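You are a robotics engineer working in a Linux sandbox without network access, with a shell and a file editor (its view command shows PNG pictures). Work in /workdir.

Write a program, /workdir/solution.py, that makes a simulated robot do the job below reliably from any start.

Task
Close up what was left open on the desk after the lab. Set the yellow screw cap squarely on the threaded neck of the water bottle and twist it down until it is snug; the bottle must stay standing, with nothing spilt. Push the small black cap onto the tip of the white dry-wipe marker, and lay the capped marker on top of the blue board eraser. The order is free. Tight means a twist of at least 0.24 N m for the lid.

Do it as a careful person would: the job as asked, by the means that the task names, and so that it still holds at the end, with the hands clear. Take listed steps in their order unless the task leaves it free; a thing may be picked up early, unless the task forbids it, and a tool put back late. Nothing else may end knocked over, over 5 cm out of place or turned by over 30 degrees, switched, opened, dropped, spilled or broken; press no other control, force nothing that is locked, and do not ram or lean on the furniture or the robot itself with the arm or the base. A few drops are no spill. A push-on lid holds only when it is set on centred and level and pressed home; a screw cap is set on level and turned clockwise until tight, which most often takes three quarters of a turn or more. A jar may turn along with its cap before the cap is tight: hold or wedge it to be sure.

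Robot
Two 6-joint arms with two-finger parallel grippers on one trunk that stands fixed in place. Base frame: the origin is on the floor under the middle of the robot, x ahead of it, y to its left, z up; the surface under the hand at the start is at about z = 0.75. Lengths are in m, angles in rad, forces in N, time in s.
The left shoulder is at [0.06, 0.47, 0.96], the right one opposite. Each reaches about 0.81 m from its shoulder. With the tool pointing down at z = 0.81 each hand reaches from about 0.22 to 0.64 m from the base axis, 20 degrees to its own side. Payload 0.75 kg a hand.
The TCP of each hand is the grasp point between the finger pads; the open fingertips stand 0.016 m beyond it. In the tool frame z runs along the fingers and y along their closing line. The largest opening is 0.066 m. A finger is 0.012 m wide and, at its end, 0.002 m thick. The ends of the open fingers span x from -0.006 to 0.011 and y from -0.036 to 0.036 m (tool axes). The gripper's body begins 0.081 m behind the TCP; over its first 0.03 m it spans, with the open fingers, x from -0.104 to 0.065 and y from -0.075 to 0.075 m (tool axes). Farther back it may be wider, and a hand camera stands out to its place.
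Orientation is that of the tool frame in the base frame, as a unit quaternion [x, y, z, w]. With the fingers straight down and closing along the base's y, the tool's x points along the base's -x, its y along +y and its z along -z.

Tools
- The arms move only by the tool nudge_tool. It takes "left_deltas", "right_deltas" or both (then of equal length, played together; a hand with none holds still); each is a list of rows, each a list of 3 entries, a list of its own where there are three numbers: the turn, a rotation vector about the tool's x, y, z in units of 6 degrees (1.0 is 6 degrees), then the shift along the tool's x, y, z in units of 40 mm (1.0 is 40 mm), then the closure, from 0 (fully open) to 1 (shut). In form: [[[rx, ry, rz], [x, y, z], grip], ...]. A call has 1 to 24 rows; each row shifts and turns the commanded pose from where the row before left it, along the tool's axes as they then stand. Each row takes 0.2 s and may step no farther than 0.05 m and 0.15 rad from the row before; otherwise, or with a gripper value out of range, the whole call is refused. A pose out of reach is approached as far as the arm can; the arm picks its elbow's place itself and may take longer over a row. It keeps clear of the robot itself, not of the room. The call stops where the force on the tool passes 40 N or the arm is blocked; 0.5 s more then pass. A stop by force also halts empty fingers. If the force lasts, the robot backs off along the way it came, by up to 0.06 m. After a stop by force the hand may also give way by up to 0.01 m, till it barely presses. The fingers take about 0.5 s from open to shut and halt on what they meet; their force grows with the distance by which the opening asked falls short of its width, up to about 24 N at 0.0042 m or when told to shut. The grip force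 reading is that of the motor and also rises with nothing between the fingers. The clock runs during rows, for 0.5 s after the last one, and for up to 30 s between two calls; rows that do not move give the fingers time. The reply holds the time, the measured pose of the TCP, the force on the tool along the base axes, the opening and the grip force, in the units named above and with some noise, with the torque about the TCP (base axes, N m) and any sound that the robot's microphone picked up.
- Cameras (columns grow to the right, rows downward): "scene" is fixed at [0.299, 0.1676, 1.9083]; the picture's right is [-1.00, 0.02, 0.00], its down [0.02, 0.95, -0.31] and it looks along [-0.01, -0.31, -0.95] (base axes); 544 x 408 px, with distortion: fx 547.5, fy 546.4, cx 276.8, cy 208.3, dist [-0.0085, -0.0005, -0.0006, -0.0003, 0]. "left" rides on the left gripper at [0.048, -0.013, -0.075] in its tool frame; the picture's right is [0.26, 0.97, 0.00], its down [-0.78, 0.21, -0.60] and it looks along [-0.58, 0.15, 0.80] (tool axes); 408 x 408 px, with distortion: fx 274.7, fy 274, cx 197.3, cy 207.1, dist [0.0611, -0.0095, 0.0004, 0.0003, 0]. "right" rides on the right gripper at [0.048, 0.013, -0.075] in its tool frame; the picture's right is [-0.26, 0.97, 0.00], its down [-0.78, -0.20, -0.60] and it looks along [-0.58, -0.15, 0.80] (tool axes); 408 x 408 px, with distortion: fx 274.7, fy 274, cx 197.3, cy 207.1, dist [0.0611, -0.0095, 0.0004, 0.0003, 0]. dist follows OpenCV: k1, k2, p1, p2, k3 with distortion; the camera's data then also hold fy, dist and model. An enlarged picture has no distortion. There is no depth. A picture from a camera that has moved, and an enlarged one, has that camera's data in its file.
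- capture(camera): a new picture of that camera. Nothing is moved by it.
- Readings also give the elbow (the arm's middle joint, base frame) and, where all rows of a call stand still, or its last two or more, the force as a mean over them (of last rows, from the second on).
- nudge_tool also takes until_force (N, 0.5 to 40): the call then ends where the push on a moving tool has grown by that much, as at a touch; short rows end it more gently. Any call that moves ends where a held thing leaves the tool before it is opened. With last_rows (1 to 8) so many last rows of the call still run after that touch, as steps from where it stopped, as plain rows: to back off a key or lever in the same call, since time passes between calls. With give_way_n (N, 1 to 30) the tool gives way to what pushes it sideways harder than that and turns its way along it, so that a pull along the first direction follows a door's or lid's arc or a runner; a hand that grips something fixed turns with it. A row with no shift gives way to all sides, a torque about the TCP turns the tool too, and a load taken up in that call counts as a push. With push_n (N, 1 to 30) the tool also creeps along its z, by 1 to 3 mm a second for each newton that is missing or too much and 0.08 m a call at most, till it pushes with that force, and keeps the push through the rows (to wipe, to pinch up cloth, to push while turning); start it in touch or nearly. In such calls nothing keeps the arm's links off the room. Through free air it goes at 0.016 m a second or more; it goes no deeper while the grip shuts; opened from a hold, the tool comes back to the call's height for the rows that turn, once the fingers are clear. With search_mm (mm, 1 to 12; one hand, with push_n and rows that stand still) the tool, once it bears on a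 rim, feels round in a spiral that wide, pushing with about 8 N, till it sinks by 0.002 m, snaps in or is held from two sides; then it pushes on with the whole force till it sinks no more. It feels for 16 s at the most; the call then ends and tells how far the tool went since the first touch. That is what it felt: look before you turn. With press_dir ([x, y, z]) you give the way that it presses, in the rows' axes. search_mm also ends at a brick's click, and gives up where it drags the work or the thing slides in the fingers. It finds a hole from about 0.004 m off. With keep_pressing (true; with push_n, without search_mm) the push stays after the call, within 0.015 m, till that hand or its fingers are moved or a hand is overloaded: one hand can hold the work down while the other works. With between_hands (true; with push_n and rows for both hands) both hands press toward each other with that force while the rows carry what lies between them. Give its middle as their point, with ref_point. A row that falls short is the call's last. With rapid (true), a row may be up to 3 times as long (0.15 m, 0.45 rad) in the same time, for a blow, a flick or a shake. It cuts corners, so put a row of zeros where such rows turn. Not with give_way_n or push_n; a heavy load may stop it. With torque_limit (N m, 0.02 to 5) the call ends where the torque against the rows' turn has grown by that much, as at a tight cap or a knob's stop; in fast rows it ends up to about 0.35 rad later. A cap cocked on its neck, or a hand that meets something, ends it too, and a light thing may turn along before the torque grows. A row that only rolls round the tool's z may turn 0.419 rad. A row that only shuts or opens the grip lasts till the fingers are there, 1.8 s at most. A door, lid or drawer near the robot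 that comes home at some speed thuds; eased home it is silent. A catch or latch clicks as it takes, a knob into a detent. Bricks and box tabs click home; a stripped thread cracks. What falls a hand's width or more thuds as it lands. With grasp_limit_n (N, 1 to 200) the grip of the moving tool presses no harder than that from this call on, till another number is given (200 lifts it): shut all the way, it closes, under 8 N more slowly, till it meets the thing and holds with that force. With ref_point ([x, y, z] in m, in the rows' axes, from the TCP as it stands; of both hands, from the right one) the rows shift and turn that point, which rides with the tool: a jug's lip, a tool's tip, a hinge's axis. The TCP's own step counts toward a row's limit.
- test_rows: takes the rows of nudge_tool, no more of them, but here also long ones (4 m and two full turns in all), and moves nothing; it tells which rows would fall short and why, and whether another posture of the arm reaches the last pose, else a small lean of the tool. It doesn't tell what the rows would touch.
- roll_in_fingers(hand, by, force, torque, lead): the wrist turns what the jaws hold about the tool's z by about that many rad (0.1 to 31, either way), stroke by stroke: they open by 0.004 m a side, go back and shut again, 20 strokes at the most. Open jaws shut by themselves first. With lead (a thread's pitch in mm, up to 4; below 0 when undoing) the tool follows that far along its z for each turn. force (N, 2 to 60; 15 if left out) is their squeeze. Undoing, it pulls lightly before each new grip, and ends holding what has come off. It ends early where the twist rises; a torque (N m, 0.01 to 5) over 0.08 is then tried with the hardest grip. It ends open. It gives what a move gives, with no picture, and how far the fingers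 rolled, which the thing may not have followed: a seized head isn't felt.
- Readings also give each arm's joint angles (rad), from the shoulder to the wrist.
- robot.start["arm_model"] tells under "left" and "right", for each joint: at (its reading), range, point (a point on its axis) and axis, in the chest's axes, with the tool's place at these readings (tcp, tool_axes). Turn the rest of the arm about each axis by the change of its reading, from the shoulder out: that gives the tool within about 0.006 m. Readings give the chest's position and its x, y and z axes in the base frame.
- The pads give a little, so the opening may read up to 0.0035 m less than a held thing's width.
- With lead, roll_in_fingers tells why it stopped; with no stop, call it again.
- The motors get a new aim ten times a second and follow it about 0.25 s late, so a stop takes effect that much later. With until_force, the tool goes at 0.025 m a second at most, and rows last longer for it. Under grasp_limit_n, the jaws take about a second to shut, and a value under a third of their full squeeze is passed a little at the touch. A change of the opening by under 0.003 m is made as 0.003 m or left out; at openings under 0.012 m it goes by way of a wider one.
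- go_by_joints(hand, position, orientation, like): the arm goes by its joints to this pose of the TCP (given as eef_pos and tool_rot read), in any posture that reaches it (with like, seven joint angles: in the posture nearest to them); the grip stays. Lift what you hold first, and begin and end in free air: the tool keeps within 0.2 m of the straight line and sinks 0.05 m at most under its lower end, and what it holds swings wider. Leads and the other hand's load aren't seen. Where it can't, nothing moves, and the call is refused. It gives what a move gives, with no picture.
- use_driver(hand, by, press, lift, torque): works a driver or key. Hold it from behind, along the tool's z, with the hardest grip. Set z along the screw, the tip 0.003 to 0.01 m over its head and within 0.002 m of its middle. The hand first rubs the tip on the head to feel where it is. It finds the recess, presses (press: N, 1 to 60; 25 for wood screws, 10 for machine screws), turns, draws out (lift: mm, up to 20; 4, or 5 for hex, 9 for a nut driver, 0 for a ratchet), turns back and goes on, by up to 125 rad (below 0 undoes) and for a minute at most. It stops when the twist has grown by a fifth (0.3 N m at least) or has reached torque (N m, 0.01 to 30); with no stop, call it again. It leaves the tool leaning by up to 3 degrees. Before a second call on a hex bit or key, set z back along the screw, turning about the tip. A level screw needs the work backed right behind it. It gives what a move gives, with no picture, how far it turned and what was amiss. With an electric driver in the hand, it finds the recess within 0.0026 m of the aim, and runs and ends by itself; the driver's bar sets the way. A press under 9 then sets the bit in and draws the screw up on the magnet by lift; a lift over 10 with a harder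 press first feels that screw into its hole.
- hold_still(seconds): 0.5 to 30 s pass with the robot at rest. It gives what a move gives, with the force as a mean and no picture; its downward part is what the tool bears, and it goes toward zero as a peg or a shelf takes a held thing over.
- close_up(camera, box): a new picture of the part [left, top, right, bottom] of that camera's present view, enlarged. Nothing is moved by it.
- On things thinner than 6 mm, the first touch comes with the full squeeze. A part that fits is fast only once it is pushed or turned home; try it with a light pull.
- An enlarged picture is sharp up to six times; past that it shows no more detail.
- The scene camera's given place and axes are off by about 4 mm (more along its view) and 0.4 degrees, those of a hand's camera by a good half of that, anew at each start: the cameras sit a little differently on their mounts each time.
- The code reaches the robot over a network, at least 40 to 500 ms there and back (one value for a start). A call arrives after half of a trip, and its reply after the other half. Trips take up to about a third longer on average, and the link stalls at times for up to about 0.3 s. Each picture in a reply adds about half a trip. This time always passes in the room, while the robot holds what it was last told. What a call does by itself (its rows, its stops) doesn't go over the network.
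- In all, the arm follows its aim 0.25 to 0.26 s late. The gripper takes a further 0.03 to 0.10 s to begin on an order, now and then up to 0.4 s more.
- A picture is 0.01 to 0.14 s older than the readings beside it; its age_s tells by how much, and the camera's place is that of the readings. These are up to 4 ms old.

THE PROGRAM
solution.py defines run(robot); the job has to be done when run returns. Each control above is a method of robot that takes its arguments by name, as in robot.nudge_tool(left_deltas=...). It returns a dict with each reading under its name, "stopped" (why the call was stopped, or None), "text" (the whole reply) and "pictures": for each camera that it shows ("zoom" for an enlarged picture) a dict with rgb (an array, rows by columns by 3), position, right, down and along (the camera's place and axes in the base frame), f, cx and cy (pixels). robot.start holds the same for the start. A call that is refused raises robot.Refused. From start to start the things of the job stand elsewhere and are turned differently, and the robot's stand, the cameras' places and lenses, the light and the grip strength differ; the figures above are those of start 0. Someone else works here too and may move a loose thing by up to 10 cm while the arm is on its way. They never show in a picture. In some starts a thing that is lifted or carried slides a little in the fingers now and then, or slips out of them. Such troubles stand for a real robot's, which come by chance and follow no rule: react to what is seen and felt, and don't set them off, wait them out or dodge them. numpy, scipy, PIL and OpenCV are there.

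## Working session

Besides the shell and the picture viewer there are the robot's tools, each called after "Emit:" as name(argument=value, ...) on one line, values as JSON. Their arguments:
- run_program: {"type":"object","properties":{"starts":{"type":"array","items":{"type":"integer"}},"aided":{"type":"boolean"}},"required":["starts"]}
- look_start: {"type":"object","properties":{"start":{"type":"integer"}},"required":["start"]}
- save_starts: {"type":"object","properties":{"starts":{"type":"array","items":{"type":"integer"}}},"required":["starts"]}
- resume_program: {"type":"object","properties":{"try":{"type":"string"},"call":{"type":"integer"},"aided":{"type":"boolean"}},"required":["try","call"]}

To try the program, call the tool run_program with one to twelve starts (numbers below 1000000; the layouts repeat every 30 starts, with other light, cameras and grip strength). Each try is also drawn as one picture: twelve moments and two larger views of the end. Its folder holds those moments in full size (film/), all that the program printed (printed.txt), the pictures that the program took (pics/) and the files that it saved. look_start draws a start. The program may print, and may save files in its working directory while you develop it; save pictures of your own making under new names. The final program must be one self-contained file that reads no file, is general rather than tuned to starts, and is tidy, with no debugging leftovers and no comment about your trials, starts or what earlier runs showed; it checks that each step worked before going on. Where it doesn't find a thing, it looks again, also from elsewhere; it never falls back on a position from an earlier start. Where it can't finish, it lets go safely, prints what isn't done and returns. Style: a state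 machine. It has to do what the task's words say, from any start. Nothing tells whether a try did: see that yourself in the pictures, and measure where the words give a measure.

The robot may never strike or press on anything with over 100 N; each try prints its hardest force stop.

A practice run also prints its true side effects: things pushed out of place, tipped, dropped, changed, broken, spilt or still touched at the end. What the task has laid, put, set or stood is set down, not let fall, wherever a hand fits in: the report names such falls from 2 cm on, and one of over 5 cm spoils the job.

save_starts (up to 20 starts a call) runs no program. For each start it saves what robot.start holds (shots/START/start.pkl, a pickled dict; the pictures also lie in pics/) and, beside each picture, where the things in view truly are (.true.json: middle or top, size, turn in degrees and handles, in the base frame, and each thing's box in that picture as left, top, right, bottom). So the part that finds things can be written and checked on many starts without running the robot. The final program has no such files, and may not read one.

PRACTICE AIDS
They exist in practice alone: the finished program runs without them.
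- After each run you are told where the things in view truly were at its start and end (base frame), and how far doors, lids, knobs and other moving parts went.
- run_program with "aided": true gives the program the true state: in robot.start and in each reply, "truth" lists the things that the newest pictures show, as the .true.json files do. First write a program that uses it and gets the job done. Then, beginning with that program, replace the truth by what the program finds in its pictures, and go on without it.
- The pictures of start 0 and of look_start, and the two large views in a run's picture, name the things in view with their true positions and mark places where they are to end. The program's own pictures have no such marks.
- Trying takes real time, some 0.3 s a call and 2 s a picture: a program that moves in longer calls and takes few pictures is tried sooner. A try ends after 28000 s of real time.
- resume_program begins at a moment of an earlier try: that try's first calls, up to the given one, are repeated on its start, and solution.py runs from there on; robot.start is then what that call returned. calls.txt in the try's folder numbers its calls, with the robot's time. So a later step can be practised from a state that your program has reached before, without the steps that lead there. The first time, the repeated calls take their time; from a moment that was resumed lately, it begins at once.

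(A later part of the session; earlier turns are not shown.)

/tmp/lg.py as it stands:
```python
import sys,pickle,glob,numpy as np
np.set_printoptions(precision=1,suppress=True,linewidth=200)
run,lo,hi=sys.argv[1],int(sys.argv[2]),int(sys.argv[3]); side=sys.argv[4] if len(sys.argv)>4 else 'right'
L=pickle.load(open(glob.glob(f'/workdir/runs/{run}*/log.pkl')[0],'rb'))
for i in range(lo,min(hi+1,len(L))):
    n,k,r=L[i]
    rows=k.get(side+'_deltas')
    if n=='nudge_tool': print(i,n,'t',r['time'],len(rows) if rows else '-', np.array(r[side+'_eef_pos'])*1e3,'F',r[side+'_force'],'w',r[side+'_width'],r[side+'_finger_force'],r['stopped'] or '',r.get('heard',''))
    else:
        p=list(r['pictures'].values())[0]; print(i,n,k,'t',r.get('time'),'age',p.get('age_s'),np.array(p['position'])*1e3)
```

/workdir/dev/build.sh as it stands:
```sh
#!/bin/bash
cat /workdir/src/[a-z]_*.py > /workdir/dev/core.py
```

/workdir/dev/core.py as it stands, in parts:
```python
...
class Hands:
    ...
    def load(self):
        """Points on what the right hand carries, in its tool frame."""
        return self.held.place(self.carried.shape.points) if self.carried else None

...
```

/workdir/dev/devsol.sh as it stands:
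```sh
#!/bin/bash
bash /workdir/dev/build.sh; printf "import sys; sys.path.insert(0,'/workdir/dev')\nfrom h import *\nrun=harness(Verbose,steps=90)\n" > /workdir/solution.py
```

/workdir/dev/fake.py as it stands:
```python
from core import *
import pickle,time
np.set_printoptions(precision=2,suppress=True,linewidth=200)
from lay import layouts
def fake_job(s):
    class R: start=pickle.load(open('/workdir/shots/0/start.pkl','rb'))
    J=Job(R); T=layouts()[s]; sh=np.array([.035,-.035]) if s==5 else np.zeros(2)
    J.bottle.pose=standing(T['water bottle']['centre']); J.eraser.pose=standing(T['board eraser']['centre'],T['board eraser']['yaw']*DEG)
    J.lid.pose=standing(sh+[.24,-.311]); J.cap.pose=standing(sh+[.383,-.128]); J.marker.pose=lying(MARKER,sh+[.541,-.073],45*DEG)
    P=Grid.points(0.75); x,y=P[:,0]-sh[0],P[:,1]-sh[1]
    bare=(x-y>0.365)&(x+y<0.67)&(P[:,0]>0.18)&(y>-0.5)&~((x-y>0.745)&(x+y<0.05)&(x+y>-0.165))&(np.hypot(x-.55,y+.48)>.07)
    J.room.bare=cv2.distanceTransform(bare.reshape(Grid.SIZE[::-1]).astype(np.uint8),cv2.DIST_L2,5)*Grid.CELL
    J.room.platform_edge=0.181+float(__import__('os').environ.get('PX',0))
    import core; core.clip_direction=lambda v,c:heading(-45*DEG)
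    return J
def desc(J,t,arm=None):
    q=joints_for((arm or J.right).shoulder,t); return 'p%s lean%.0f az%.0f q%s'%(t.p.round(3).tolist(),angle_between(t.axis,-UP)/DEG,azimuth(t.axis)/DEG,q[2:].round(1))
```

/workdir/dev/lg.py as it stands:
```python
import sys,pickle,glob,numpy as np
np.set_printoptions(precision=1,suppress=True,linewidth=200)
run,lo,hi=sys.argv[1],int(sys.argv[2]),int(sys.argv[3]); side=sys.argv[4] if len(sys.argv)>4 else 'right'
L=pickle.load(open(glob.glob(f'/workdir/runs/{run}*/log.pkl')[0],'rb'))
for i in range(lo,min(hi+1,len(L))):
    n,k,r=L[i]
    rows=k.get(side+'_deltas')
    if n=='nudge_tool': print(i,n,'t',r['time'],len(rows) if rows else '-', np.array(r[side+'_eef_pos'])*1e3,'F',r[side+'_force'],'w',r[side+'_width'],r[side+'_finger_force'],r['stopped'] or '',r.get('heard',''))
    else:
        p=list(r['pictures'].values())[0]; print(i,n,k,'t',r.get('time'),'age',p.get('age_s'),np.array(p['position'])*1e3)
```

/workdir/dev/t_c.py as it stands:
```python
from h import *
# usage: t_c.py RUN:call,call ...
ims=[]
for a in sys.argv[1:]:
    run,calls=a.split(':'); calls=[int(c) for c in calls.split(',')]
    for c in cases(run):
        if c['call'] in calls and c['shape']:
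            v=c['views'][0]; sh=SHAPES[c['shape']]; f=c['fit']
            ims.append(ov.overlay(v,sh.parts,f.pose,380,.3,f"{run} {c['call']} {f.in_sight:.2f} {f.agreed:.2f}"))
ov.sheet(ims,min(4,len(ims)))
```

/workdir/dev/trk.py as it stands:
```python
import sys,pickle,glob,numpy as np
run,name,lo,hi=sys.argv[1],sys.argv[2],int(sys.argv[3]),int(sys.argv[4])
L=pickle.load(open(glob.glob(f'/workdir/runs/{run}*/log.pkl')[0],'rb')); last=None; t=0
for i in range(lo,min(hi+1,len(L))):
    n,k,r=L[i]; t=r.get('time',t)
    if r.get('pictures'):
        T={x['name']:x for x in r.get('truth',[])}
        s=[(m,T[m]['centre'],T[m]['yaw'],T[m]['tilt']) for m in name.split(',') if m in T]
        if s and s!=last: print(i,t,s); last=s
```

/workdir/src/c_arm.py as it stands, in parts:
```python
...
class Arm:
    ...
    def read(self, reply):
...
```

View /workdir/runs/030_start102/film.png

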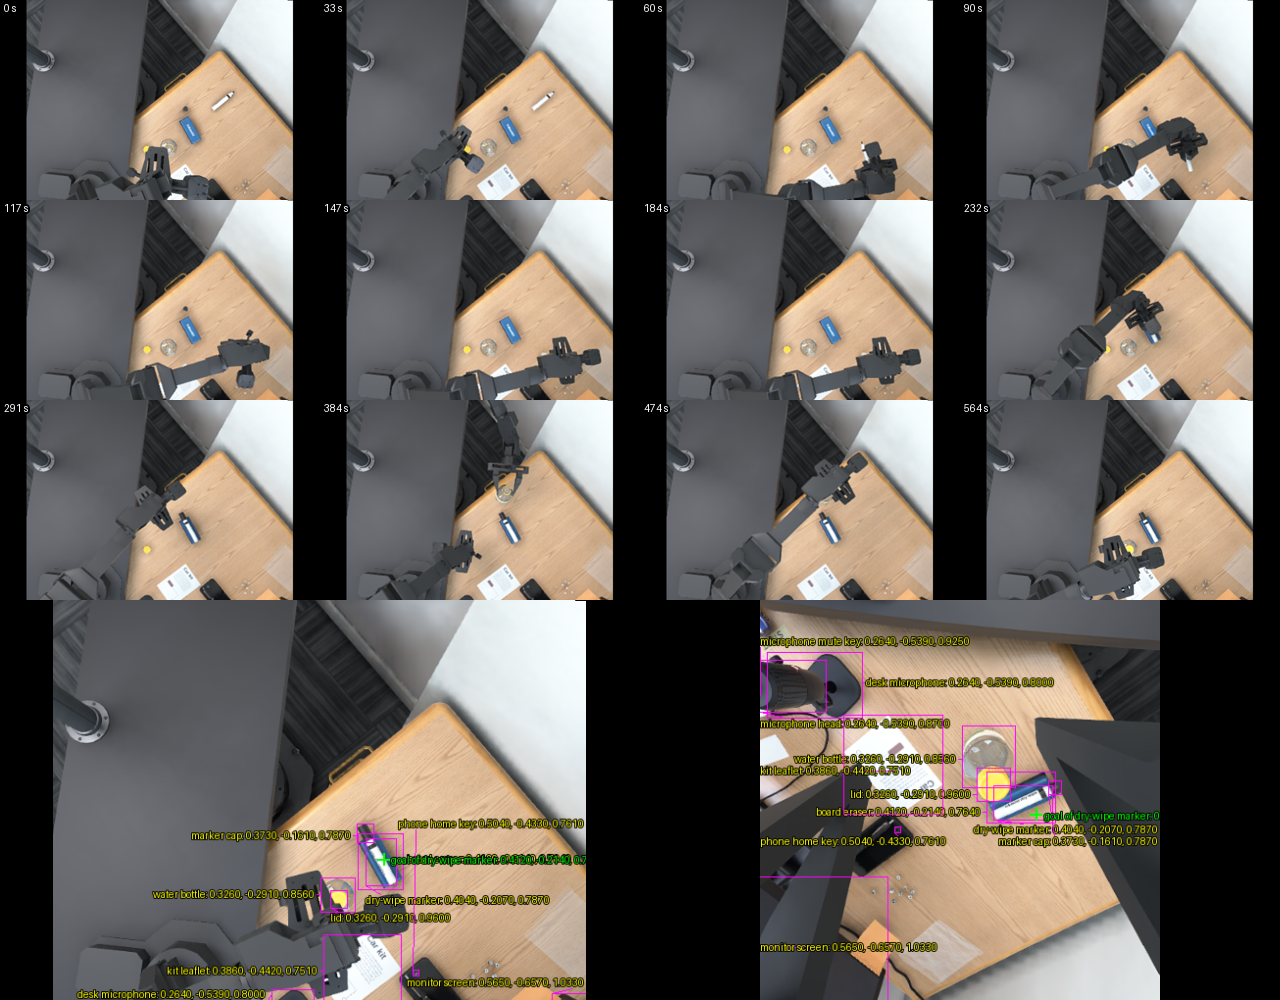

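```bash
cd /workdir; bash dev/devsol.sh; cat > dev/sm.py <<'E'
import glob,sys,re,pickle
for d in sorted(glob.glob(f'/workdir/runs/{sys.argv[1]}*'),key=lambda d:int(d.split('start')[1])):
    L=open(d+'/out.txt').read().split('\n'); out=[]; last=''
    for l in L:
        m=re.match(r'== (\w+) call (\d+)',l)
        if m:
            if m[1] not in('start','recover'): out.append(f'{m[1]}@{m[2]}')
        elif l and not l.startswith(' ') or l.startswith('  File') : out.append('['+l.strip()[:110]+']')
        elif l.strip().startswith('!') and 'snap' not in l: out.append('{'+l.strip()[:90]+'}')
        elif l.strip().startswith('bare') and 'eraser 0.[12]' not in l and not re.search(r'eraser 0\.[12]',l): out.append('<'+l.strip()+'>')
    print('##',d.split('/')[-1],' '.join(out))
E
```

```text
(no output)
```

Emit:
run_program(starts=[6,21,32,33,35,67,38,39], aided=true)

```text
start 6: the program ran to its end; ended at 555 s after 465 calls; force stops 0; side effects: none; picture: runs/031_start6/film.png
truly, at the start (base frame, m): dry-wipe marker middle [0.541, -0.073, 0.758], turned -45.0 degrees; board eraser middle [0.462, -0.257, 0.764], turned -30.0 degrees; water bottle middle [0.366, -0.3, 0.856], turned -138.0 degrees; microphone mute key middle [0.264, -0.54, 0.925], slid to -0.0 (shut 0.0, open 0.002); microphone head middle [0.264, -0.54, 0.87], turned to -0.0 degrees (shut 0.0, open 35.0); monitor screen middle [0.565, -0.657, 1.033], turned to -0.0 degrees (shut 0.0, open 15.0); kit leaflet middle [0.386, -0.443, 0.751], its own corners [[0.296, -0.453, 0.75], [0.366, -0.531, 0.751], [0.476, -0.432, 0.75], [0.406, -0.354, 0.75]], 100% lying open; phone home key middle [0.503, -0.433, 0.761], slid to -0.0 (shut 0.0, open 0.002); desk microphone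 middle [0.264, -0.54, 0.8], turned -45.0 degrees; microphone cord middle [0.398, -0.617, 0.781]; pen middle [0.534, -0.489, 0.765], turned -42.0 degrees; lid middle [0.24, -0.311, 0.756], turned -45.0 degrees; mobile phone middle [0.55, -0.479, 0.755], turned -45.0 degrees; white bottle cap middle [0.301, -0.654, 0.76], turned -45.0 degrees; paper scrap middle [0.38, -0.663, 0.751], its own corners [[0.349, -0.644, 0.751], [0.374, -0.698, 0.751], [0.41, -0.681, 0.751], [0.385, -0.627, 0.75]], 100% lying open; sticky note middle [0.728, -0.459, 0.866], turned -45.0 degrees
truly, at the end (base frame, m): dry-wipe marker middle [0.472, -0.259, 0.787], turned -119.0 degrees; board eraser middle [0.462, -0.257, 0.764], turned -30.0 degrees; water bottle middle [0.366, -0.3, 0.856], turned -138.0 degrees; lid middle [0.366, -0.3, 0.96], turned 59.0 degrees; microphone mute key middle [0.264, -0.54, 0.925], slid to -0.0 (shut 0.0, open 0.002); microphone head middle [0.264, -0.54, 0.87], turned to -0.0 degrees (shut 0.0, open 35.0); kit leaflet middle [0.386, -0.443, 0.751], its own corners [[0.296, -0.453, 0.75], [0.366, -0.531, 0.751], [0.476, -0.432, 0.75], [0.406, -0.354, 0.75]], 100% lying open; desk microphone middle [0.264, -0.54, 0.8], turned -45.0 degrees; marker cap middle [0.52, -0.288, 0.787], turned -119.0 degrees; phone home key middle [0.503, -0.433, 0.761], slid to -0.0 (shut 0.0, open 0.002)
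truly, parts that move: microphone mute key slides from 0 (shut) to 2 (open) mm: -0 at the start, -0 to -0 on the way, -0 at the end; microphone head turns from 0 (shut) to 35 (open) degrees: -0 at the start, -0 to -0 on the way, -0 at the end; monitor screen turns from 0 (shut) to 15 (open) degrees: -0 at the start, -0 to -0 on the way, -0 at the end; phone home key slides from 0 (shut) to 2 (open) mm: -0 at the start, -0 to -0 on the way, -0 at the end; top left desk drawer slides from 0 (shut) to 400 (open) mm: 0 at the start, 0 to 0 on the way, 0 at the end; blue car rear right wheel turns from 0 (shut) to 360 (open) degrees: 2.1 at the start, 2.1 to 2.1 on the way, 2.1 at the end; middle left desk drawer slides from 0 (shut) to 400 (open) mm: 0 at the start, 0 to 0 on the way, 0 at the end

start 21: the program ran to its end; ended at 823 s after 651 calls; force stops 0; side effects: none; picture: runs/031_start21/film.png
truly, at the start (base frame, m): dry-wipe marker middle [0.541, -0.073, 0.758], turned -45.0 degrees; board eraser middle [0.223, -0.2, 0.764], turned 89.0 degrees; water bottle middle [0.426, -0.293, 0.856], turned 1.0 degrees; microphone mute key middle [0.264, -0.54, 0.925], slid to -0.0 (shut 0.0, open 0.002); microphone head middle [0.264, -0.54, 0.87], turned to -0.0 degrees (shut 0.0, open 35.0); monitor screen middle [0.565, -0.657, 1.033], turned to -0.0 degrees (shut 0.0, open 15.0); desk microphone middle [0.264, -0.54, 0.8], turned -45.0 degrees; kit leaflet middle [0.386, -0.443, 0.751], its own corners [[0.296, -0.453, 0.75], [0.366, -0.531, 0.751], [0.476, -0.432, 0.75], [0.406, -0.354, 0.75]], 100% lying open; microphone cord middle [0.398, -0.617, 0.781]; lid middle [0.24, -0.311, 0.756], turned -45.0 degrees; phone home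 key middle [0.503, -0.433, 0.761], slid to -0.0 (shut 0.0, open 0.002); white bottle cap middle [0.301, -0.654, 0.76], turned -45.0 degrees; pen middle [0.534, -0.489, 0.765], turned -42.0 degrees; paper scrap middle [0.38, -0.663, 0.751], its own corners [[0.349, -0.644, 0.751], [0.374, -0.698, 0.751], [0.41, -0.681, 0.751], [0.385, -0.627, 0.75]], 100% lying open; blue toy car middle [0.172, -0.649, 0.762], turned -146.0 degrees; mobile phone middle [0.55, -0.479, 0.755], turned -45.0 degrees
truly, at the end (base frame, m): dry-wipe marker middle [0.233, -0.19, 0.787], turned -1.0 degrees; board eraser middle [0.223, -0.2, 0.764], turned 89.0 degrees; water bottle middle [0.425, -0.294, 0.856], turned -21.0 degrees; lid middle [0.425, -0.294, 0.96], turned 111.0 degrees; microphone mute key middle [0.264, -0.54, 0.925], slid to -0.0 (shut 0.0, open 0.002); microphone head middle [0.264, -0.54, 0.87], turned to -0.0 degrees (shut 0.0, open 35.0); marker cap middle [0.235, -0.135, 0.787], turned -1.0 degrees; kit leaflet middle [0.386, -0.443, 0.751], its own corners [[0.296, -0.453, 0.75], [0.366, -0.531, 0.751], [0.476, -0.432, 0.75], [0.406, -0.354, 0.75]], 100% lying open; desk microphone middle [0.264, -0.54, 0.8], turned -45.0 degrees; phone home key middle [0.503, -0.433, 0.761], slid to -0.0 (shut 0.0, open 0.002)
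truly, parts that move: microphone mute key slides from 0 (shut) to 2 (open) mm: -0 at the start, -0 to -0 on the way, -0 at the end; microphone head turns from 0 (shut) to 35 (open) degrees: -0 at the start, -0 to -0 on the way, -0 at the end; monitor screen turns from 0 (shut) to 15 (open) degrees: -0 at the start, -0 to -0 on the way, -0 at the end; phone home key slides from 0 (shut) to 2 (open) mm: -0 at the start, -0 to -0 on the way, -0 at the end; top left desk drawer slides from 0 (shut) to 400 (open) mm: 0 at the start, 0 to 0 on the way, 0 at the end; blue car rear right wheel turns from 0 (shut) to 360 (open) degrees: 2.1 at the start, 2.1 to 2.1 on the way, 2.1 at the end; middle left desk drawer slides from 0 (shut) to 400 (open) mm: 0 at the start, 0 to 0 on the way, 0 at the end; middle right desk drawer slides from 0 (shut) to 400 (open) mm: 0 at the start, 0 to 0 on the way, 0 at the end

start 32: the program ran to its end; ended at 481 s after 447 calls; force stops 0; side effects: none; picture: runs/031_start32/film.png
truly, at the start (base frame, m): dry-wipe marker middle [0.541, -0.073, 0.758], turned -45.0 degrees; board eraser middle [0.462, -0.255, 0.764], turned -98.0 degrees; water bottle middle [0.318, -0.365, 0.856], turned 115.0 degrees; microphone mute key middle [0.264, -0.54, 0.925], slid to -0.0 (shut 0.0, open 0.002); microphone head middle [0.264, -0.54, 0.87], turned to -0.0 degrees (shut 0.0, open 35.0); lid middle [0.24, -0.311, 0.756], turned -45.0 degrees; desk microphone middle [0.264, -0.54, 0.8], turned -45.0 degrees; kit leaflet middle [0.386, -0.443, 0.751], its own corners [[0.296, -0.453, 0.75], [0.366, -0.531, 0.751], [0.476, -0.432, 0.75], [0.406, -0.354, 0.75]], 100% lying open; monitor screen middle [0.565, -0.657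, 1.033], turned to -0.0 degrees (shut 0.0, open 15.0); phone home key middle [0.503, -0.433, 0.761], slid to -0.0 (shut 0.0, open 0.002); marker cap middle [0.383, -0.128, 0.767], turned -45.0 degrees; microphone cord middle [0.398, -0.617, 0.781]; blue car rear right wheel middle [0.185, -0.628, 0.756], turned to 2.1 degrees (shut 0.0, open 360.0)
truly, at the end (base frame, m): dry-wipe marker middle [0.464, -0.244, 0.788], turned -13.0 degrees; board eraser middle [0.463, -0.254, 0.764], turned -98.0 degrees; water bottle middle [0.32, -0.364, 0.856], turned 125.0 degrees; lid middle [0.32, -0.364, 0.96], turned 64.0 degrees; microphone mute key middle [0.264, -0.54, 0.925], slid to -0.0 (shut 0.0, open 0.002); microphone head middle [0.264, -0.54, 0.87], turned to -0.0 degrees (shut 0.0, open 35.0); kit leaflet middle [0.386, -0.443, 0.751], its own corners [[0.296, -0.453, 0.75], [0.366, -0.531, 0.751], [0.476, -0.432, 0.75], [0.406, -0.354, 0.75]], 100% lying open; marker cap middle [0.471, -0.189, 0.789], turned 82.0 degrees; desk microphone middle [0.264, -0.54, 0.8], turned -45.0 degrees; phone home key middle [0.503, -0.433, 0.761], slid to -0.0 (shut 0.0, open 0.002)
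truly, parts that move: microphone mute key slides from 0 (shut) to 2 (open) mm: -0 at the start, -0 to -0 on the way, -0 at the end; microphone head turns from 0 (shut) to 35 (open) degrees: -0 at the start, -0 to -0 on the way, -0 at the end; monitor screen turns from 0 (shut) to 15 (open) degrees: -0 at the start, -0 to -0 on the way, -0 at the end; phone home key slides from 0 (shut) to 2 (open) mm: -0 at the start, -0 to -0 on the way, -0 at the end; blue car rear right wheel turns from 0 (shut) to 360 (open) degrees: 2.1 at the start, 2.1 to 2.1 on the way, 2.1 at the end; top right desk drawer slides from 0 (shut) to 400 (open) mm: 0 at the start, 0 to 0 on the way, 0 at the end; top left desk drawer slides from 0 (shut) to 400 (open) mm: 0 at the start, 0 to 0 on the way, 0 at the end; middle left desk drawer slides from 0 (shut) to 400 (open) mm: 0 at the start, 0 to 0 on the way, 0 at the end

start 33: the program ran to its end; ended at 964 s after 710 calls; force stops 0; side effects: none; picture: runs/031_start33/film.png
truly, at the start (base frame, m): dry-wipe marker middle [0.541, -0.073, 0.758], turned -45.0 degrees; board eraser middle [0.385, -0.257, 0.764], turned 37.0 degrees; water bottle middle [0.289, -0.38, 0.856], turned -81.0 degrees; microphone mute key middle [0.264, -0.539, 0.925], slid to -0.0 (shut 0.0, open 0.002); microphone head middle [0.264, -0.539, 0.87], turned to -0.0 degrees (shut 0.0, open 35.0); monitor screen middle [0.565, -0.657, 1.033], turned to -0.0 degrees (shut 0.0, open 15.0); kit leaflet middle [0.386, -0.442, 0.751], its own corners [[0.296, -0.453, 0.75], [0.366, -0.531, 0.751], [0.476, -0.432, 0.75], [0.406, -0.354, 0.75]], 100% lying open; lid middle [0.241, -0.311, 0.756], turned -45.0 degrees; desk microphone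 middle [0.264, -0.539, 0.8], turned -45.0 degrees; phone home key middle [0.504, -0.433, 0.761], slid to -0.0 (shut 0.0, open 0.002); microphone cord middle [0.398, -0.617, 0.781]; pen middle [0.534, -0.488, 0.765], turned -42.0 degrees
truly, at the end (base frame, m): dry-wipe marker middle [0.394, -0.251, 0.787], turned -53.0 degrees; board eraser middle [0.385, -0.257, 0.764], turned 37.0 degrees; water bottle middle [0.294, -0.377, 0.856], turned -79.0 degrees; lid middle [0.294, -0.377, 0.96], turned 50.0 degrees; microphone mute key middle [0.264, -0.539, 0.925], slid to -0.0 (shut 0.0, open 0.002); microphone head middle [0.264, -0.539, 0.87], turned to -0.0 degrees (shut 0.0, open 35.0); marker cap middle [0.439, -0.219, 0.787], turned -53.0 degrees; kit leaflet middle [0.386, -0.442, 0.751], its own corners [[0.296, -0.453, 0.75], [0.366, -0.531, 0.751], [0.476, -0.432, 0.75], [0.406, -0.354, 0.75]], 100% lying open; desk microphone middle [0.264, -0.539, 0.8], turned -45.0 degrees; phone home key middle [0.504, -0.433, 0.761], slid to -0.0 (shut 0.0, open 0.002); monitor screen middle [0.565, -0.657, 1.033], turned to -0.0 degrees (shut 0.0, open 15.0)
truly, parts that move: microphone mute key slides from 0 (shut) to 2 (open) mm: -0 at the start, -0 to -0 on the way, -0 at the end; microphone head turns from 0 (shut) to 35 (open) degrees: -0 at the start, -0 to -0 on the way, -0 at the end; monitor screen turns from 0 (shut) to 15 (open) degrees: -0 at the start, -0 to -0 on the way, -0 at the end; phone home key slides from 0 (shut) to 2 (open) mm: -0 at the start, -0 to -0 on the way, -0 at the end; top left desk drawer slides from 0 (shut) to 400 (open) mm: 0 at the start, 0 to 0 on the way, 0 at the end; blue car rear right wheel turns from 0 (shut) to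 360 (open) degrees: 2.1 at the start, 2.1 to 2.1 on the way, 2.1 at the end; middle left desk drawer slides from 0 (shut) to 400 (open) mm: 0 at the start, 0 to 0 on the way, 0 at the end

start 35: the program ran to its end; ended at 666 s after 495 calls; force stops 0; side effects: none; picture: runs/031_start35/film.png
truly, at the start (base frame, m): dry-wipe marker middle [0.576, -0.108, 0.758], turned -45.0 degrees; board eraser middle [0.317, -0.208, 0.764], turned -30.0 degrees; water bottle middle [0.402, -0.335, 0.856], turned -14.0 degrees; microphone mute key middle [0.299, -0.575, 0.925], slid to -0.0 (shut 0.0, open 0.002); microphone head middle [0.299, -0.575, 0.87], turned to -0.0 degrees (shut 0.0, open 35.0); monitor screen middle [0.6, -0.692, 1.033], turned to -0.0 degrees (shut 0.0, open 15.0); desk microphone middle [0.299, -0.575, 0.8], turned -45.0 degrees; kit leaflet middle [0.421, -0.478, 0.751], its own corners [[0.331, -0.489, 0.75], [0.402, -0.567, 0.751], [0.512, -0.467, 0.75], [0.441, -0.389, 0.75]], 100% lying open; lid middle [0.276, -0.346, 0.756], turned -45.0 degrees; microphone cord middle [0.433, -0.653, 0.781]; phone home key middle [0.539, -0.468, 0.761], slid to -0.0 (shut 0.0, open 0.002); white bottle cap middle [0.336, -0.689, 0.76], turned -45.0 degrees; pen middle [0.569, -0.524, 0.765], turned -42.0 degrees; mobile phone middle [0.585, -0.515, 0.755], turned -45.0 degrees; paper scrap middle [0.415, -0.698, 0.751], its own corners [[0.384, -0.679, 0.751], [0.41, -0.734, 0.751], [0.446, -0.717, 0.751], [0.42, -0.662, 0.75]], 100% lying open; blue toy car middle [0.208, -0.684, 0.762], turned -146.0 degrees
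truly, at the end (base frame, m): dry-wipe marker middle [0.282, -0.256, 0.787], turned 47.0 degrees; board eraser middle [0.287, -0.266, 0.764], turned -43.0 degrees; water bottle middle [0.402, -0.334, 0.856], turned -15.0 degrees; lid middle [0.402, -0.334, 0.96], turned -165.0 degrees; microphone mute key middle [0.299, -0.575, 0.925], slid to -0.0 (shut 0.0, open 0.002); marker cap middle [0.242, -0.217, 0.787], turned 47.0 degrees; microphone head middle [0.299, -0.575, 0.87], turned to -0.0 degrees (shut 0.0, open 35.0); kit leaflet middle [0.421, -0.478, 0.751], its own corners [[0.331, -0.489, 0.75], [0.402, -0.567, 0.751], [0.512, -0.467, 0.75], [0.441, -0.389, 0.75]], 100% lying open; desk microphone middle [0.299, -0.575, 0.8], turned -45.0 degrees
truly, parts that move: microphone mute key slides from 0 (shut) to 2 (open) mm: -0 at the start, -0 to -0 on the way, -0 at the end; microphone head turns from 0 (shut) to 35 (open) degrees: -0 at the start, -0 to -0 on the way, -0 at the end; monitor screen turns from 0 (shut) to 15 (open) degrees: -0 at the start, -0 to -0 on the way, -0 at the end; phone home key slides from 0 (shut) to 2 (open) mm: -0 at the start, -0 to -0 on the way, -0 at the end; top right desk drawer slides from 0 (shut) to 400 (open) mm: 0 at the start, 0 to 0 on the way, 0 at the end; top left desk drawer slides from 0 (shut) to 400 (open) mm: 0 at the start, 0 to 0 on the way, 0 at the end; blue car rear right wheel turns from 0 (shut) to 360 (open) degrees: 2.1 at the start, 2.1 to 2.1 on the way, 2.1 at the end; middle left desk drawer slides from 0 (shut) to 400 (open) mm: 0 at the start, 0 to 0 on the way, 0 at the end

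start 67: the program ran to its end; ended at 594 s after 450 calls; force stops 0; side effects: none; picture: runs/031_start67/film.png
truly, at the start (base frame, m): dry-wipe marker middle [0.541, -0.073, 0.758], turned -45.0 degrees; board eraser middle [0.424, -0.213, 0.764], turned -174.0 degrees; water bottle middle [0.256, -0.218, 0.856], turned 108.0 degrees; microphone mute key middle [0.264, -0.539, 0.925], slid to -0.0 (shut 0.0, open 0.002); microphone head middle [0.264, -0.539, 0.87], turned to -0.0 degrees (shut 0.0, open 35.0); monitor screen middle [0.565, -0.657, 1.033], turned to -0.0 degrees (shut 0.0, open 15.0); desk microphone middle [0.264, -0.539, 0.8], turned -45.0 degrees; microphone cord middle [0.398, -0.617, 0.781]; kit leaflet middle [0.386, -0.442, 0.751], its own corners [[0.296, -0.453, 0.75], [0.366, -0.531, 0.751], [0.476, -0.432, 0.75], [0.406, -0.354, 0.75]], 100% lying open; white bottle cap middle [0.301, -0.654, 0.76], turned -45.0 degrees; phone home key middle [0.504, -0.433, 0.761], slid to -0.0 (shut 0.0, open 0.002); lid middle [0.241, -0.311, 0.756], turned -45.0 degrees; pen middle [0.534, -0.488, 0.765], turned -42.0 degrees
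truly, at the end (base frame, m): dry-wipe marker middle [0.435, -0.21, 0.787], turned -84.0 degrees; board eraser middle [0.424, -0.213, 0.764], turned -174.0 degrees; water bottle middle [0.255, -0.217, 0.856], turned 106.0 degrees; lid middle [0.255, -0.217, 0.96], turned 78.0 degrees; microphone mute key middle [0.264, -0.539, 0.925], slid to -0.0 (shut 0.0, open 0.002); microphone head middle [0.264, -0.539, 0.87], turned to -0.0 degrees (shut 0.0, open 35.0); kit leaflet middle [0.386, -0.442, 0.751], its own corners [[0.296, -0.453, 0.75], [0.366, -0.531, 0.751], [0.476, -0.432, 0.75], [0.406, -0.354, 0.75]], 100% lying open; marker cap middle [0.491, -0.205, 0.787], turned -84.0 degrees; desk microphone middle [0.264, -0.539, 0.8], turned -45.0 degrees; phone home key middle [0.504, -0.433, 0.761], slid to -0.0 (shut 0.0, open 0.002); monitor screen middle [0.565, -0.657, 1.033], turned to -0.0 degrees (shut 0.0, open 15.0)
truly, parts that move: microphone mute key slides from 0 (shut) to 2 (open) mm: -0 at the start, -0 to -0 on the way, -0 at the end; microphone head turns from 0 (shut) to 35 (open) degrees: -0 at the start, -0 to -0 on the way, -0 at the end; monitor screen turns from 0 (shut) to 15 (open) degrees: -0 at the start, -0 to -0 on the way, -0 at the end; phone home key slides from 0 (shut) to 2 (open) mm: -0 at the start, -0 to -0 on the way, -0 at the end; top left desk drawer slides from 0 (shut) to 400 (open) mm: 0 at the start, 0 to 0 on the way, 0 at the end; middle left desk drawer slides from 0 (shut) to 400 (open) mm: 0 at the start, 0 to 0 on the way, 0 at the end

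start 38: the program ran to its end; ended at 550 s after 486 calls; force stops 0; side effects: none; picture: runs/031_start38/film.png
truly, at the start (base frame, m): dry-wipe marker middle [0.541, -0.073, 0.758], turned -45.0 degrees; board eraser middle [0.457, -0.197, 0.764], turned -58.0 degrees; water bottle middle [0.301, -0.366, 0.856], turned 139.0 degrees; monitor screen middle [0.565, -0.657, 1.033], turned to -0.0 degrees (shut 0.0, open 15.0); microphone cord middle [0.398, -0.617, 0.781]; kit leaflet middle [0.386, -0.443, 0.751], its own corners [[0.296, -0.453, 0.75], [0.366, -0.531, 0.751], [0.476, -0.432, 0.75], [0.406, -0.354, 0.75]], 100% lying open; desk microphone middle [0.264, -0.54, 0.8], turned -45.0 degrees; phone home key middle [0.503, -0.433, 0.761], slid to -0.0 (shut 0.0, open 0.002); pen middle [0.534, -0.489, 0.765], turned -42.0 degrees; white bottle cap middle [0.301, -0.654, 0.76], turned -45.0 degrees; mobile phone middle [0.55, -0.479, 0.755], turned -45.0 degrees; paper scrap middle [0.38, -0.663, 0.751], its own corners [[0.349, -0.644, 0.751], [0.374, -0.698, 0.751], [0.41, -0.681, 0.751], [0.385, -0.627, 0.75]], 100% lying open; lid middle [0.24, -0.311, 0.756], turned -45.0 degrees; monitor middle [0.598, -0.689, 0.902], turned -45.0 degrees; microphone plug middle [0.509, -0.707, 0.775], turned -45.0 degrees; sticky note middle [0.728, -0.459, 0.866], turned -45.0 degrees
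truly, at the end (base frame, m): dry-wipe marker middle [0.447, -0.191, 0.787], turned -146.0 degrees; board eraser middle [0.457, -0.197, 0.764], turned -58.0 degrees; water bottle middle [0.302, -0.365, 0.856], turned 139.0 degrees; lid middle [0.302, -0.365, 0.96], turned 79.0 degrees; microphone mute key middle [0.264, -0.54, 0.925], slid to -0.0 (shut 0.0, open 0.002); microphone head middle [0.264, -0.54, 0.87], turned to -0.0 degrees (shut 0.0, open 35.0); kit leaflet middle [0.386, -0.443, 0.751], its own corners [[0.296, -0.453, 0.75], [0.366, -0.531, 0.751], [0.476, -0.432, 0.75], [0.406, -0.354, 0.75]], 100% lying open; marker cap middle [0.417, -0.143, 0.787], turned 33.0 degrees; desk microphone middle [0.264, -0.54, 0.8], turned -45.0 degrees; phone home key middle [0.503, -0.433, 0.761], slid to -0.0 (shut 0.0, open 0.002)
truly, parts that move: monitor screen turns from 0 (shut) to 15 (open) degrees: -0 at the start, -0 to -0 on the way, -0 at the end; phone home key slides from 0 (shut) to 2 (open) mm: -0 at the start, -0 to -0 on the way, -0 at the end; microphone mute key slides from 0 (shut) to 2 (open) mm: -0 at the start, -0 to -0 on the way, -0 at the end; microphone head turns from 0 (shut) to 35 (open) degrees: -0 at the start, -0 to -0 on the way, -0 at the end; top left desk drawer slides from 0 (shut) to 400 (open) mm: 0 at the start, 0 to 0 on the way, 0 at the end; blue car rear right wheel turns from 0 (shut) to 360 (open) degrees: 2.1 at the start, 2.1 to 2.1 on the way, 2.1 at the end; middle left desk drawer slides from 0 (shut) to 400 (open) mm: 0 at the start, 0 to 0 on the way, 0 at the end

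start 39: the program ran to its end; ended at 544 s after 462 calls; force stops 0; side effects: none; picture: runs/031_start39/film.png
truly, at the start (base frame, m): dry-wipe marker middle [0.541, -0.073, 0.758], turned -45.0 degrees; board eraser middle [0.278, -0.207, 0.764], turned 167.0 degrees; water bottle middle [0.402, -0.24, 0.856], turned 32.0 degrees; microphone mute key middle [0.264, -0.539, 0.925], slid to -0.0 (shut 0.0, open 0.002); microphone head middle [0.264, -0.539, 0.87], turned to -0.0 degrees (shut 0.0, open 35.0); lid middle [0.241, -0.311, 0.756], turned -45.0 degrees
truly, at the end (base frame, m): dry-wipe marker middle [0.266, -0.211, 0.787], turned 78.0 degrees; board eraser middle [0.277, -0.211, 0.764], turned 167.0 degrees; water bottle middle [0.404, -0.239, 0.856], turned 39.0 degrees; lid middle [0.404, -0.239, 0.96], turned 66.0 degrees; microphone mute key middle [0.264, -0.539, 0.925], slid to -0.0 (shut 0.0, open 0.002); microphone head middle [0.264, -0.539, 0.87], turned to -0.0 degrees (shut 0.0, open 35.0); marker cap middle [0.211, -0.2, 0.787], turned -102.0 degrees; kit leaflet middle [0.386, -0.442, 0.751], its own corners [[0.296, -0.453, 0.75], [0.366, -0.531, 0.751], [0.476, -0.432, 0.75], [0.406, -0.354, 0.75]], 100% lying open; desk microphone middle [0.264, -0.539, 0.8], turned -45.0 degrees; phone home key middle [0.504, -0.432, 0.761], slid to -0.0 (shut 0.0, open 0.002); monitor screen middle [0.565, -0.657, 1.033], turned to -0.0 degrees (shut 0.0, open 15.0)
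truly, parts that move: microphone mute key slides from 0 (shut) to 2 (open) mm: -0 at the start, -0 to -0 on the way, -0 at the end; microphone head turns from 0 (shut) to 35 (open) degrees: -0 at the start, -0 to -0 on the way, -0 at the end; monitor screen turns from 0 (shut) to 15 (open) degrees: -0 at the start, -0 to -0 on the way, -0 at the end; phone home key slides from 0 (shut) to 2 (open) mm: -0 at the start, -0 to -0 on the way, -0 at the end; top left desk drawer slides from 0 (shut) to 400 (open) mm: 0 at the start, 0 to 0 on the way, 0 at the end; blue car rear right wheel turns from 0 (shut) to 360 (open) degrees: 2.1 at the start, 2.1 to 2.1 on the way, 2.1 at the end; middle left desk drawer slides from 0 (shut) to 400 (open) mm: 0 at the start, 0 to 0 on the way, 0 at the end
```

```bash
cd /workdir; python dev/sm.py 031
```

```text
## 031_start6 survey@6 lay_down@20 stand_up@59 set_cap_on@95 press_cap@148 lay_on_eraser@165 shift_bottle@206 steady_bottle@273 set_lid_on@297 screw_lid@345 shift_bottle@390 <bare 455 eraser 0.50 hand> [shift_bottle: the eraser has been moved] survey@455 finish@464 end@465
## 031_start21 survey@6 lay_down@20 stand_up@63 set_cap_on@100 press_cap@153 lay_on_eraser@171 [lay_on_eraser: the marker is not where it was] survey@211 shift_bottle@223 steady_bottle@295 set_lid_on@318 <bare 344 eraser 0.62 hand> [set_lid_on: the eraser has been moved] survey@368 steady_bottle@381 set_lid_on@407 <bare 428 eraser 0.62 hand> [set_lid_on: the eraser has been moved] survey@447 steady_bottle@460 set_lid_on@490 screw_lid@522 shift_bottle@569 survey@641 finish@650 end@651
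## 031_start32 survey@6 lay_down@20 stand_up@58 set_cap_on@98 press_cap@140 lay_on_eraser@157 shift_bottle@189 steady_bottle@265 set_lid_on@289 screw_lid@321 shift_bottle@366 survey@437 finish@446 end@447
## 031_start33 survey@6 lay_down@20 stand_up@61 set_cap_on@103 press_cap@145 lay_down@166 lay_on_eraser@206 shift_bottle@251 [shift_bottle: no clear way for the right arm] survey@282 shift_bottle@294 steady_bottle@481 set_lid_on@507 screw_lid@550 shift_bottle@592 survey@700 finish@709 end@710
## 031_start35 survey@6 lay_down@21 <bare 24 eraser 1.00 scene> [lay_down: the eraser has been moved] survey@24 lay_down@42 stand_up@77 set_cap_on@119 press_cap@162 lay_on_eraser@186 shift_bottle@227 steady_bottle@298 set_lid_on@322 screw_lid@367 shift_bottle@413 survey@485 finish@494 end@495
## 031_start38 survey@6 lay_down@24 stand_up@67 set_cap_on@101 press_cap@146 lay_on_eraser@164 shift_bottle@200 steady_bottle@278 set_lid_on@304 screw_lid@344 shift_bottle@390 survey@476 finish@485 end@486
## 031_start39 survey@6 lay_down@22 stand_up@62 set_cap_on@97 press_cap@140 lay_down@158 lay_on_eraser@188 shift_bottle@231 steady_bottle@288 set_lid_on@313 screw_lid@357 shift_bottle@402 survey@452 finish@461 end@462
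## 031_start67 survey@4 lay_down@22 stand_up@66 set_cap_on@105 press_cap@149 lay_on_eraser@165 shift_bottle@201 steady_bottle@269 set_lid_on@297 screw_lid@333 shift_bottle@375 survey@440 finish@449 end@450
```

```bash
cd /workdir/dev; python - <<'E'
import glob,json,pickle,numpy as np
for d in sorted(glob.glob('/workdir/shots/*'),key=lambda d:int(d.split('/')[-1])):
    T={}
    for f in glob.glob(d+'/pics/*.true.json'):
        t=json.load(open(f)); t=t if isinstance(t,list) else t.get('things',t)
        T.update({x['name']:x for x in t})
    m=T.get('dry-wipe marker')
    if not m or abs(m['centre'][0]-.541)>.003 or abs(m['centre'][1]+.073)>.003: print(d[-3:],m and (m['centre'],m['yaw']),T.get('lid',{}).get('centre'))
E
python trk.py 031_start21 "water bottle" 0 700 | awk 'NR%6==1' | cut -c1-80 | head -24; grep "truth bottle" ../runs/031_start33/out.txt | awk 'NR%5==1{printf "%s%s ",$3,$4}'
```

```text
s/5 ([0.576, -0.108, 0.758], -45.0) [0.276, -0.346, 0.756]
/35 ([0.576, -0.108, 0.758], -45.0) [0.276, -0.346, 0.756]
0 0.0 [('water bottle', [0.426, -0.293, 0.856], 1.0, 0)]
257 314.3 [('water bottle', [0.414, -0.251, 0.866], 1.0, 0)]
269 321.8 [('water bottle', [0.395, -0.184, 0.866], 1.0, 0)]
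280 328.1 [('water bottle', [0.383, -0.138, 0.866], 1.0, 0)]
442 556.0 [('water bottle', [0.381, -0.137, 0.857], -8.0, 0)]
588 757.3 [('water bottle', [0.379, -0.134, 0.862], -21.0, 0)]
601 765.2 [('water bottle', [0.401, -0.202, 0.862], -21.0, 0)]
613 772.9 [('water bottle', [0.422, -0.27, 0.866], -21.0, 0)]
[0.289,-0.38, [0.289,-0.381, [0.321,-0.375, [0.377,-0.364, [0.432,-0.353, [0.484,-0.341, [0.527,-0.329, [0.53,-0.307, [0.531,-0.285, [0.534,-0.262, [0.537,-0.241, [0.529,-0.219, [0.509,-0.196, [0.49,-0.175, [0.472,-0.151, [0.45,-0.13, [0.433,-0.113, [0.433,-0.121, [0.396,-0.153, [0.359,-0.187, [0.32,-0.222, [0.282,-0.254, [0.262,-0.289, [0.275,-0.326, [0.289,-0.363, 
```

```bash
cd /workdir/dev; grep -n -B6 "lay_on_eraser: the" ../runs/031_start21/out.txt | cut -c1-170; grep -n -B8 "no clear way" ../runs/031_start33/out.txt | cut -c1-170;  grep -E "found|platform" ../runs/031_start33/out.txt | sed -n 7,12p; cat t_plan.py; python t_c.py 031_start21:211,205,207
```

```text
99-      truth marker [0.234, -0.188, 0.836] yaw -1.0 tilt 89 [0.824, 0.848] 
100-      hover True in 3 203 err [1.91 2.66 7.13] [ 1.26 -0.65  0.02] F [1.6, -0.7, -4.3] T [0.35, -0.11, 0.15] w 0.0154
101-      truth marker [0.233, -0.19, 0.787] yaw -1.0 tilt 90 [0.775, 0.799] 
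102-      believed [ 228.05 -191.49  786.5 ]
103-      look 210 right True [0.29 0.16 0.18] [-0.05 -0.03  0.03]
104-      fit 211 fit_resting [ 2.21 -2.05  0.  ] [0.   0.   0.69] 0.58 0.77
105:lay_on_eraser: the marker is not where it was
135-      in hand True moved [0.81 0.14 0.  ] [-0. -0. -0.] middle [ 288.01 -380.83  856.5 ] tilt 0.1 az -60
136-      truth bottle [0.289, -0.38, 0.857] yaw -81.0 tilt 0 [0.75, 0.963] 
137-      fit 267 fit_in_hand [ 0.04  0.01 -0.38] [0. 0. 0.] 0.54 0.99
138-      in hand True moved [-0.03 -0.01  0.38] [-0. -0. -0.] middle [ 288.43 -381.62  863.02] tilt 0.6 az -166
139-      truth bottle [0.29, -0.38, 0.864] yaw -81.0 tilt 1 [0.757, 0.971] 
140-      fit 268 fit_in_hand [ 0.03 -0.01 -0.07] [0. 0. 0.] 0.56 0.99
141-      in hand True moved [-0.02 -0.02  0.07] [-0. -0. -0.] middle [ 288.46 -381.63  862.95] tilt 0.6 az -166
142-      truth bottle [0.29, -0.38, 0.864] yaw -81.0 tilt 1 [0.757, 0.971] 
143:shift_bottle: no clear way for the right arm
      platform 0.1793369127316711
      found bottle [ 287.76 -382.41  856.5 ] tilt 0.0 az 0
      found eraser [ 382.51 -258.89  764.  ] tilt 0.0 az 0
      found screw cap [ 238.7  -313.56  756.5 ] tilt 0.0 az 0
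      found marker [ 395.95 -249.68  786.5 ] tilt 90.0 az 36
      found marker cap None
from fake import *
import sys,os
def sim(s):
    J=fake_job(s); J.clip=heading(-45*DEG); J.left.q=joints_for(J.left.shoulder,LEFT_ASIDE); out=[]; T=time.time()
    for i in range(14):
        t=time.time(); st=J.decide(); st=None if st.__name__ in ("survey","finish") else st; dt=time.time()-t
        if st is None: break
        n=st.__name__; p=J.plan; d=''
        if isinstance(p,Transfer):
            if p.thing is J.bottle: J.home=J.home or J.bottle.pose; d=str(p.goal.p[:2].round(2).tolist())
            p.thing.pose=p.goal
            if V: d+=desc(J,p.grasp.tool)+' -> '+desc(J,p.tool)+'\n'
        elif n=='set_cap_on': J.cap.pose=None; J.marker.shape=CAPPED_MARKER; J.capped=True
        elif n=='steady_bottle':
            J.home=J.home or J.bottle.pose; J.lid.pose=None; J.tight=True; J.bottle.shape=CLOSED_BOTTLE; d=desc(J,p.tool,J.left)[23:]
        out.append(n[:9]+d+('(%.0fs)'%dt if dt>2 else ''))
    ok=J.marker_is_laid() and J.tight and np.linalg.norm(J.bottle.pose.p-J.home.p)<0.04
    print(s,'OK' if ok else 'FAIL',' '.join(out),'%.0fs'%(time.time()-T),flush=True)
V=bool(os.environ.get("V"))
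for s in [int(a) for a in sys.argv[1:]] or range(30): sim(s)
```

View /workdir/dev/o.png

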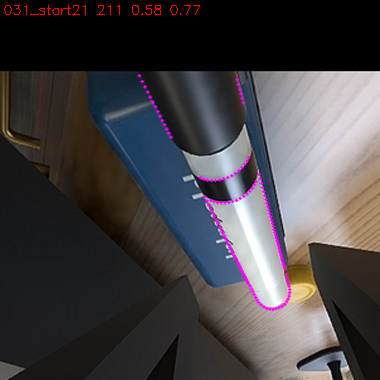

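```bash
cd /workdir/dev; python trk.py 031_start21 "water bottle" 290 590 | cut -c1-80; python - <<'E'
import pickle,glob,numpy as np
for d in sorted(glob.glob('/workdir/runs/031*'))+sorted(glob.glob('/workdir/runs/029*')):
    L=pickle.load(open(d+'/log.pkl','rb')); out=open(d+'/out.txt').read()
    import re
    a=int(re.findall(r'== screw_lid call (\d+)',out)[-1])
    tw=[]
    from scipy.spatial.transform import Rotation as R
    for n,k,r in L[a:a+45]:
        if n=='nudge_tool' and 'right_deltas' in k and r['right_width']<.035: tw.append(-np.dot(r['right_wrist_torque'],R.from_quat(r['right_tool_rot']).as_matrix()[:,2]))
    print(d[-7:],len(tw),np.round(tw[::4],2)[:6],np.round(tw[-10:],2))
E
```

```text
293 343.2 [('water bottle', [0.383, -0.138, 0.856], 0.0, 0)]
317 365.3 [('water bottle', [0.383, -0.138, 0.857], 0.0, 0)]
339 388.6 [('water bottle', [0.384, -0.139, 0.857], 0.0, 1)]
372 458.7 [('water bottle', [0.382, -0.136, 0.856], -7.0, 0)]
406 507.0 [('water bottle', [0.381, -0.136, 0.857], -8.0, 0)]
442 556.0 [('water bottle', [0.381, -0.137, 0.857], -8.0, 0)]
451 575.0 [('water bottle', [0.379, -0.131, 0.856], -22.0, 0)]
489 628.5 [('water bottle', [0.379, -0.132, 0.857], -22.0, 0)]
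494 640.4 [('water bottle', [0.38, -0.132, 0.857], -22.0, 0)]
564 726.4 [('water bottle', [0.379, -0.133, 0.856], -21.0, 0)]
586 756.1 [('water bottle', [0.379, -0.133, 0.857], -21.0, 0)]
588 757.3 [('water bottle', [0.379, -0.134, 0.862], -21.0, 0)]
start21 37 [-0.02  0.08  0.1   0.07  0.08  0.08] [ 0.26  0.31  0.38  0.42  0.44  0.45  0.48  0.53 -0.06 -0.08]
start32 36 [0.02 0.06 0.1  0.08 0.06 0.09] [ 0.22  0.24  0.31  0.32  0.38  0.41  0.45  0.51  0.08 -0.01]
start33 33 [-0.05  0.1   0.05  0.05  0.05  0.06] [0.07 0.06 0.17 0.37 0.41 0.46 0.5  0.52 0.16 0.02]
start35 37 [-0.    0.04  0.04  0.04  0.09  0.1 ] [0.28 0.32 0.33 0.38 0.43 0.39 0.51 0.52 0.02 0.  ]
start38 36 [-0.01  0.03  0.05  0.06  0.06  0.08] [0.24 0.29 0.41 0.4  0.39 0.46 0.49 0.55 0.02 0.01]
start39 36 [0.01 0.05 0.02 0.07 0.08 0.09] [0.22 0.25 0.31 0.39 0.39 0.43 0.49 0.51 0.04 0.04]
_start6 35 [-0.05  0.09  0.09  0.06  0.06  0.08] [0.18 0.38 0.39 0.48 0.47 0.45 0.5  0.62 0.13 0.02]
start67 33 [-0.    0.06  0.09  0.08  0.06  0.07] [ 0.06  0.04  0.18  0.39  0.4   0.41  0.47  0.51  0.07 -0.01]
_start0 34 [0.02 0.02 0.05 0.09 0.06 0.03] [0.06 0.16 0.36 0.4  0.43 0.45 0.51 0.5  0.05 0.03]
start14 34 [0.02 0.06 0.09 0.08 0.08 0.05] [0.08 0.27 0.3  0.3  0.36 0.41 0.44 0.52 0.05 0.01]
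```

```bash
cd /workdir/dev; python lg.py 031_start21 400 406 left | cut -c1-210; python lg.py 031_start21 443 448 left | cut -c1-210; echo; python lg.py 031_start21 558 562 left | cut -c1-210; grep -A22 "== steady_bottle call 381" ../runs/031_start21/out.txt | cut -c1-150 | tail -12
```

```text
400 nudge_tool t 501.4 5 [ 397.5 -123.1  902. ] F [-12.8, 16.6, 5.0] w 0.0661 0.1  
401 nudge_tool t 502.5 2 [ 397.4 -125.   902.2] F [-9.2, 13.7, 5.9] w 0.0661 0.1  
402 nudge_tool t 503.5 2 [ 397.7 -125.5  903.1] F [-4.4, 6.4, 4.3] w 0.0661 0.1  
403 nudge_tool t 504.6 2 [ 397.2 -125.7  903.7] F [-9.9, 10.6, 4.9] w 0.0661 0.0  
404 nudge_tool t 505.6 2 [ 395.3 -127.   903.9] F [-9.4, 12.6, 4.5] w 0.0661 0.2  
405 nudge_tool t 507.0 3 [ 396.  -127.4  905.2] F [-9.8, 11.9, 5.8] w 0.0514 24.1  
406 close_up {'camera': 'right', 'box': [0, 0, 408, 408]} t None age 0.029 [ 396.7  -45.5 1104.4]
443 nudge_tool t 557.2 2 [ 396.5 -127.8  905.3] F [-0.7, -0.5, -0.7] w 0.0511 24.0  
444 nudge_tool t 558.6 3 [ 397.8 -127.3  902.5] F [0.1, 0.4, -1.3] w 0.0661 0.0  
445 nudge_tool t 560.7 7 [399.9 -69.7 902.4] F [13.1, -14.8, -9.5] w 0.0661 0.2  
446 nudge_tool t 563.6 11 [ 269.2   38.6 1059.3] F [1.0, 0.0, -10.2] w 0.0661 0.1  
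447 nudge_tool t 566.8 13 [ 194.7  305.9 1154.5] F [8.4, -7.3, 8.5] w 0.0661 0.2  
448 nudge_tool t 572.3 - [ 193.8  307.  1153.8] F [5.1, -5.7, 4.8] w 0.0661 0.1  

558 nudge_tool t 718.3 2 [ 393.5 -124.2  905. ] F [-3.4, 3.1, 0.8] w 0.0514 22.9  
559 nudge_tool t 719.7 3 [ 395.7 -123.   903.4] F [-0.5, 2.4, 0.8] w 0.0661 0.1  
560 nudge_tool t 721.9 8 [399.2 -63.7 902.9] F [12.8, -14.1, -9.8] w 0.0661 0.1  
561 nudge_tool t 723.0 - [399.1 -63.5 903.1] F [12.8, -13.6, -9.0] w 0.0661 0.0  
562 nudge_tool t 724.8 - [399.1 -63.3 903.4] F [10.0, -12.9, -9.6] w 0.0661 0.1  
      fit 407 fit_resting [-1.78 -0.69  0.  ] [0. 0. 0.] 1.00 0.84
== set_lid_on call 407 t 507.0 real 777
      look 412 right True [-0.26  0.01 -0.01] [-0.05  0.1  -0.09]
      fit 413 fit_resting [-0.38  0.25  0.  ] [0. 0. 0.] 1.00 0.98
      look 416 right True [ 0.21  0.33 -0.15] [-0.06 -0.09 -0.01]
      fit 417 fit_resting [0.03 0.13 0.  ] [0. 0. 0.] 1.00 0.98
      settle True in 2 420 err [ 0.2  -0.37  0.31] [ 0.21 -0.01  0.11] F [2.5, 0.5, 5.3] T [-0.09, 0.04, 0.08] w 0.0476
      grip 421 0.0304 25.0
      fit 423 fit_in_hand [-0.61 -0.13  0.18] [-0.02  0.41 -0.  ] 0.72 0.99
      in hand True moved [-0.57  0.12 -0.18] [-0.01 -0.41 -0.  ] middle [ 237.67 -318.72  802.67] tilt 0.1 az 137
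      truth screw cap [0.241, -0.312, 0.802] yaw -29.0 tilt 1 [0.796, 0.809] 
      look 428 right True [-0.04 -0.35  0.1 ] [ 0.05  0.01 -0.04]
```

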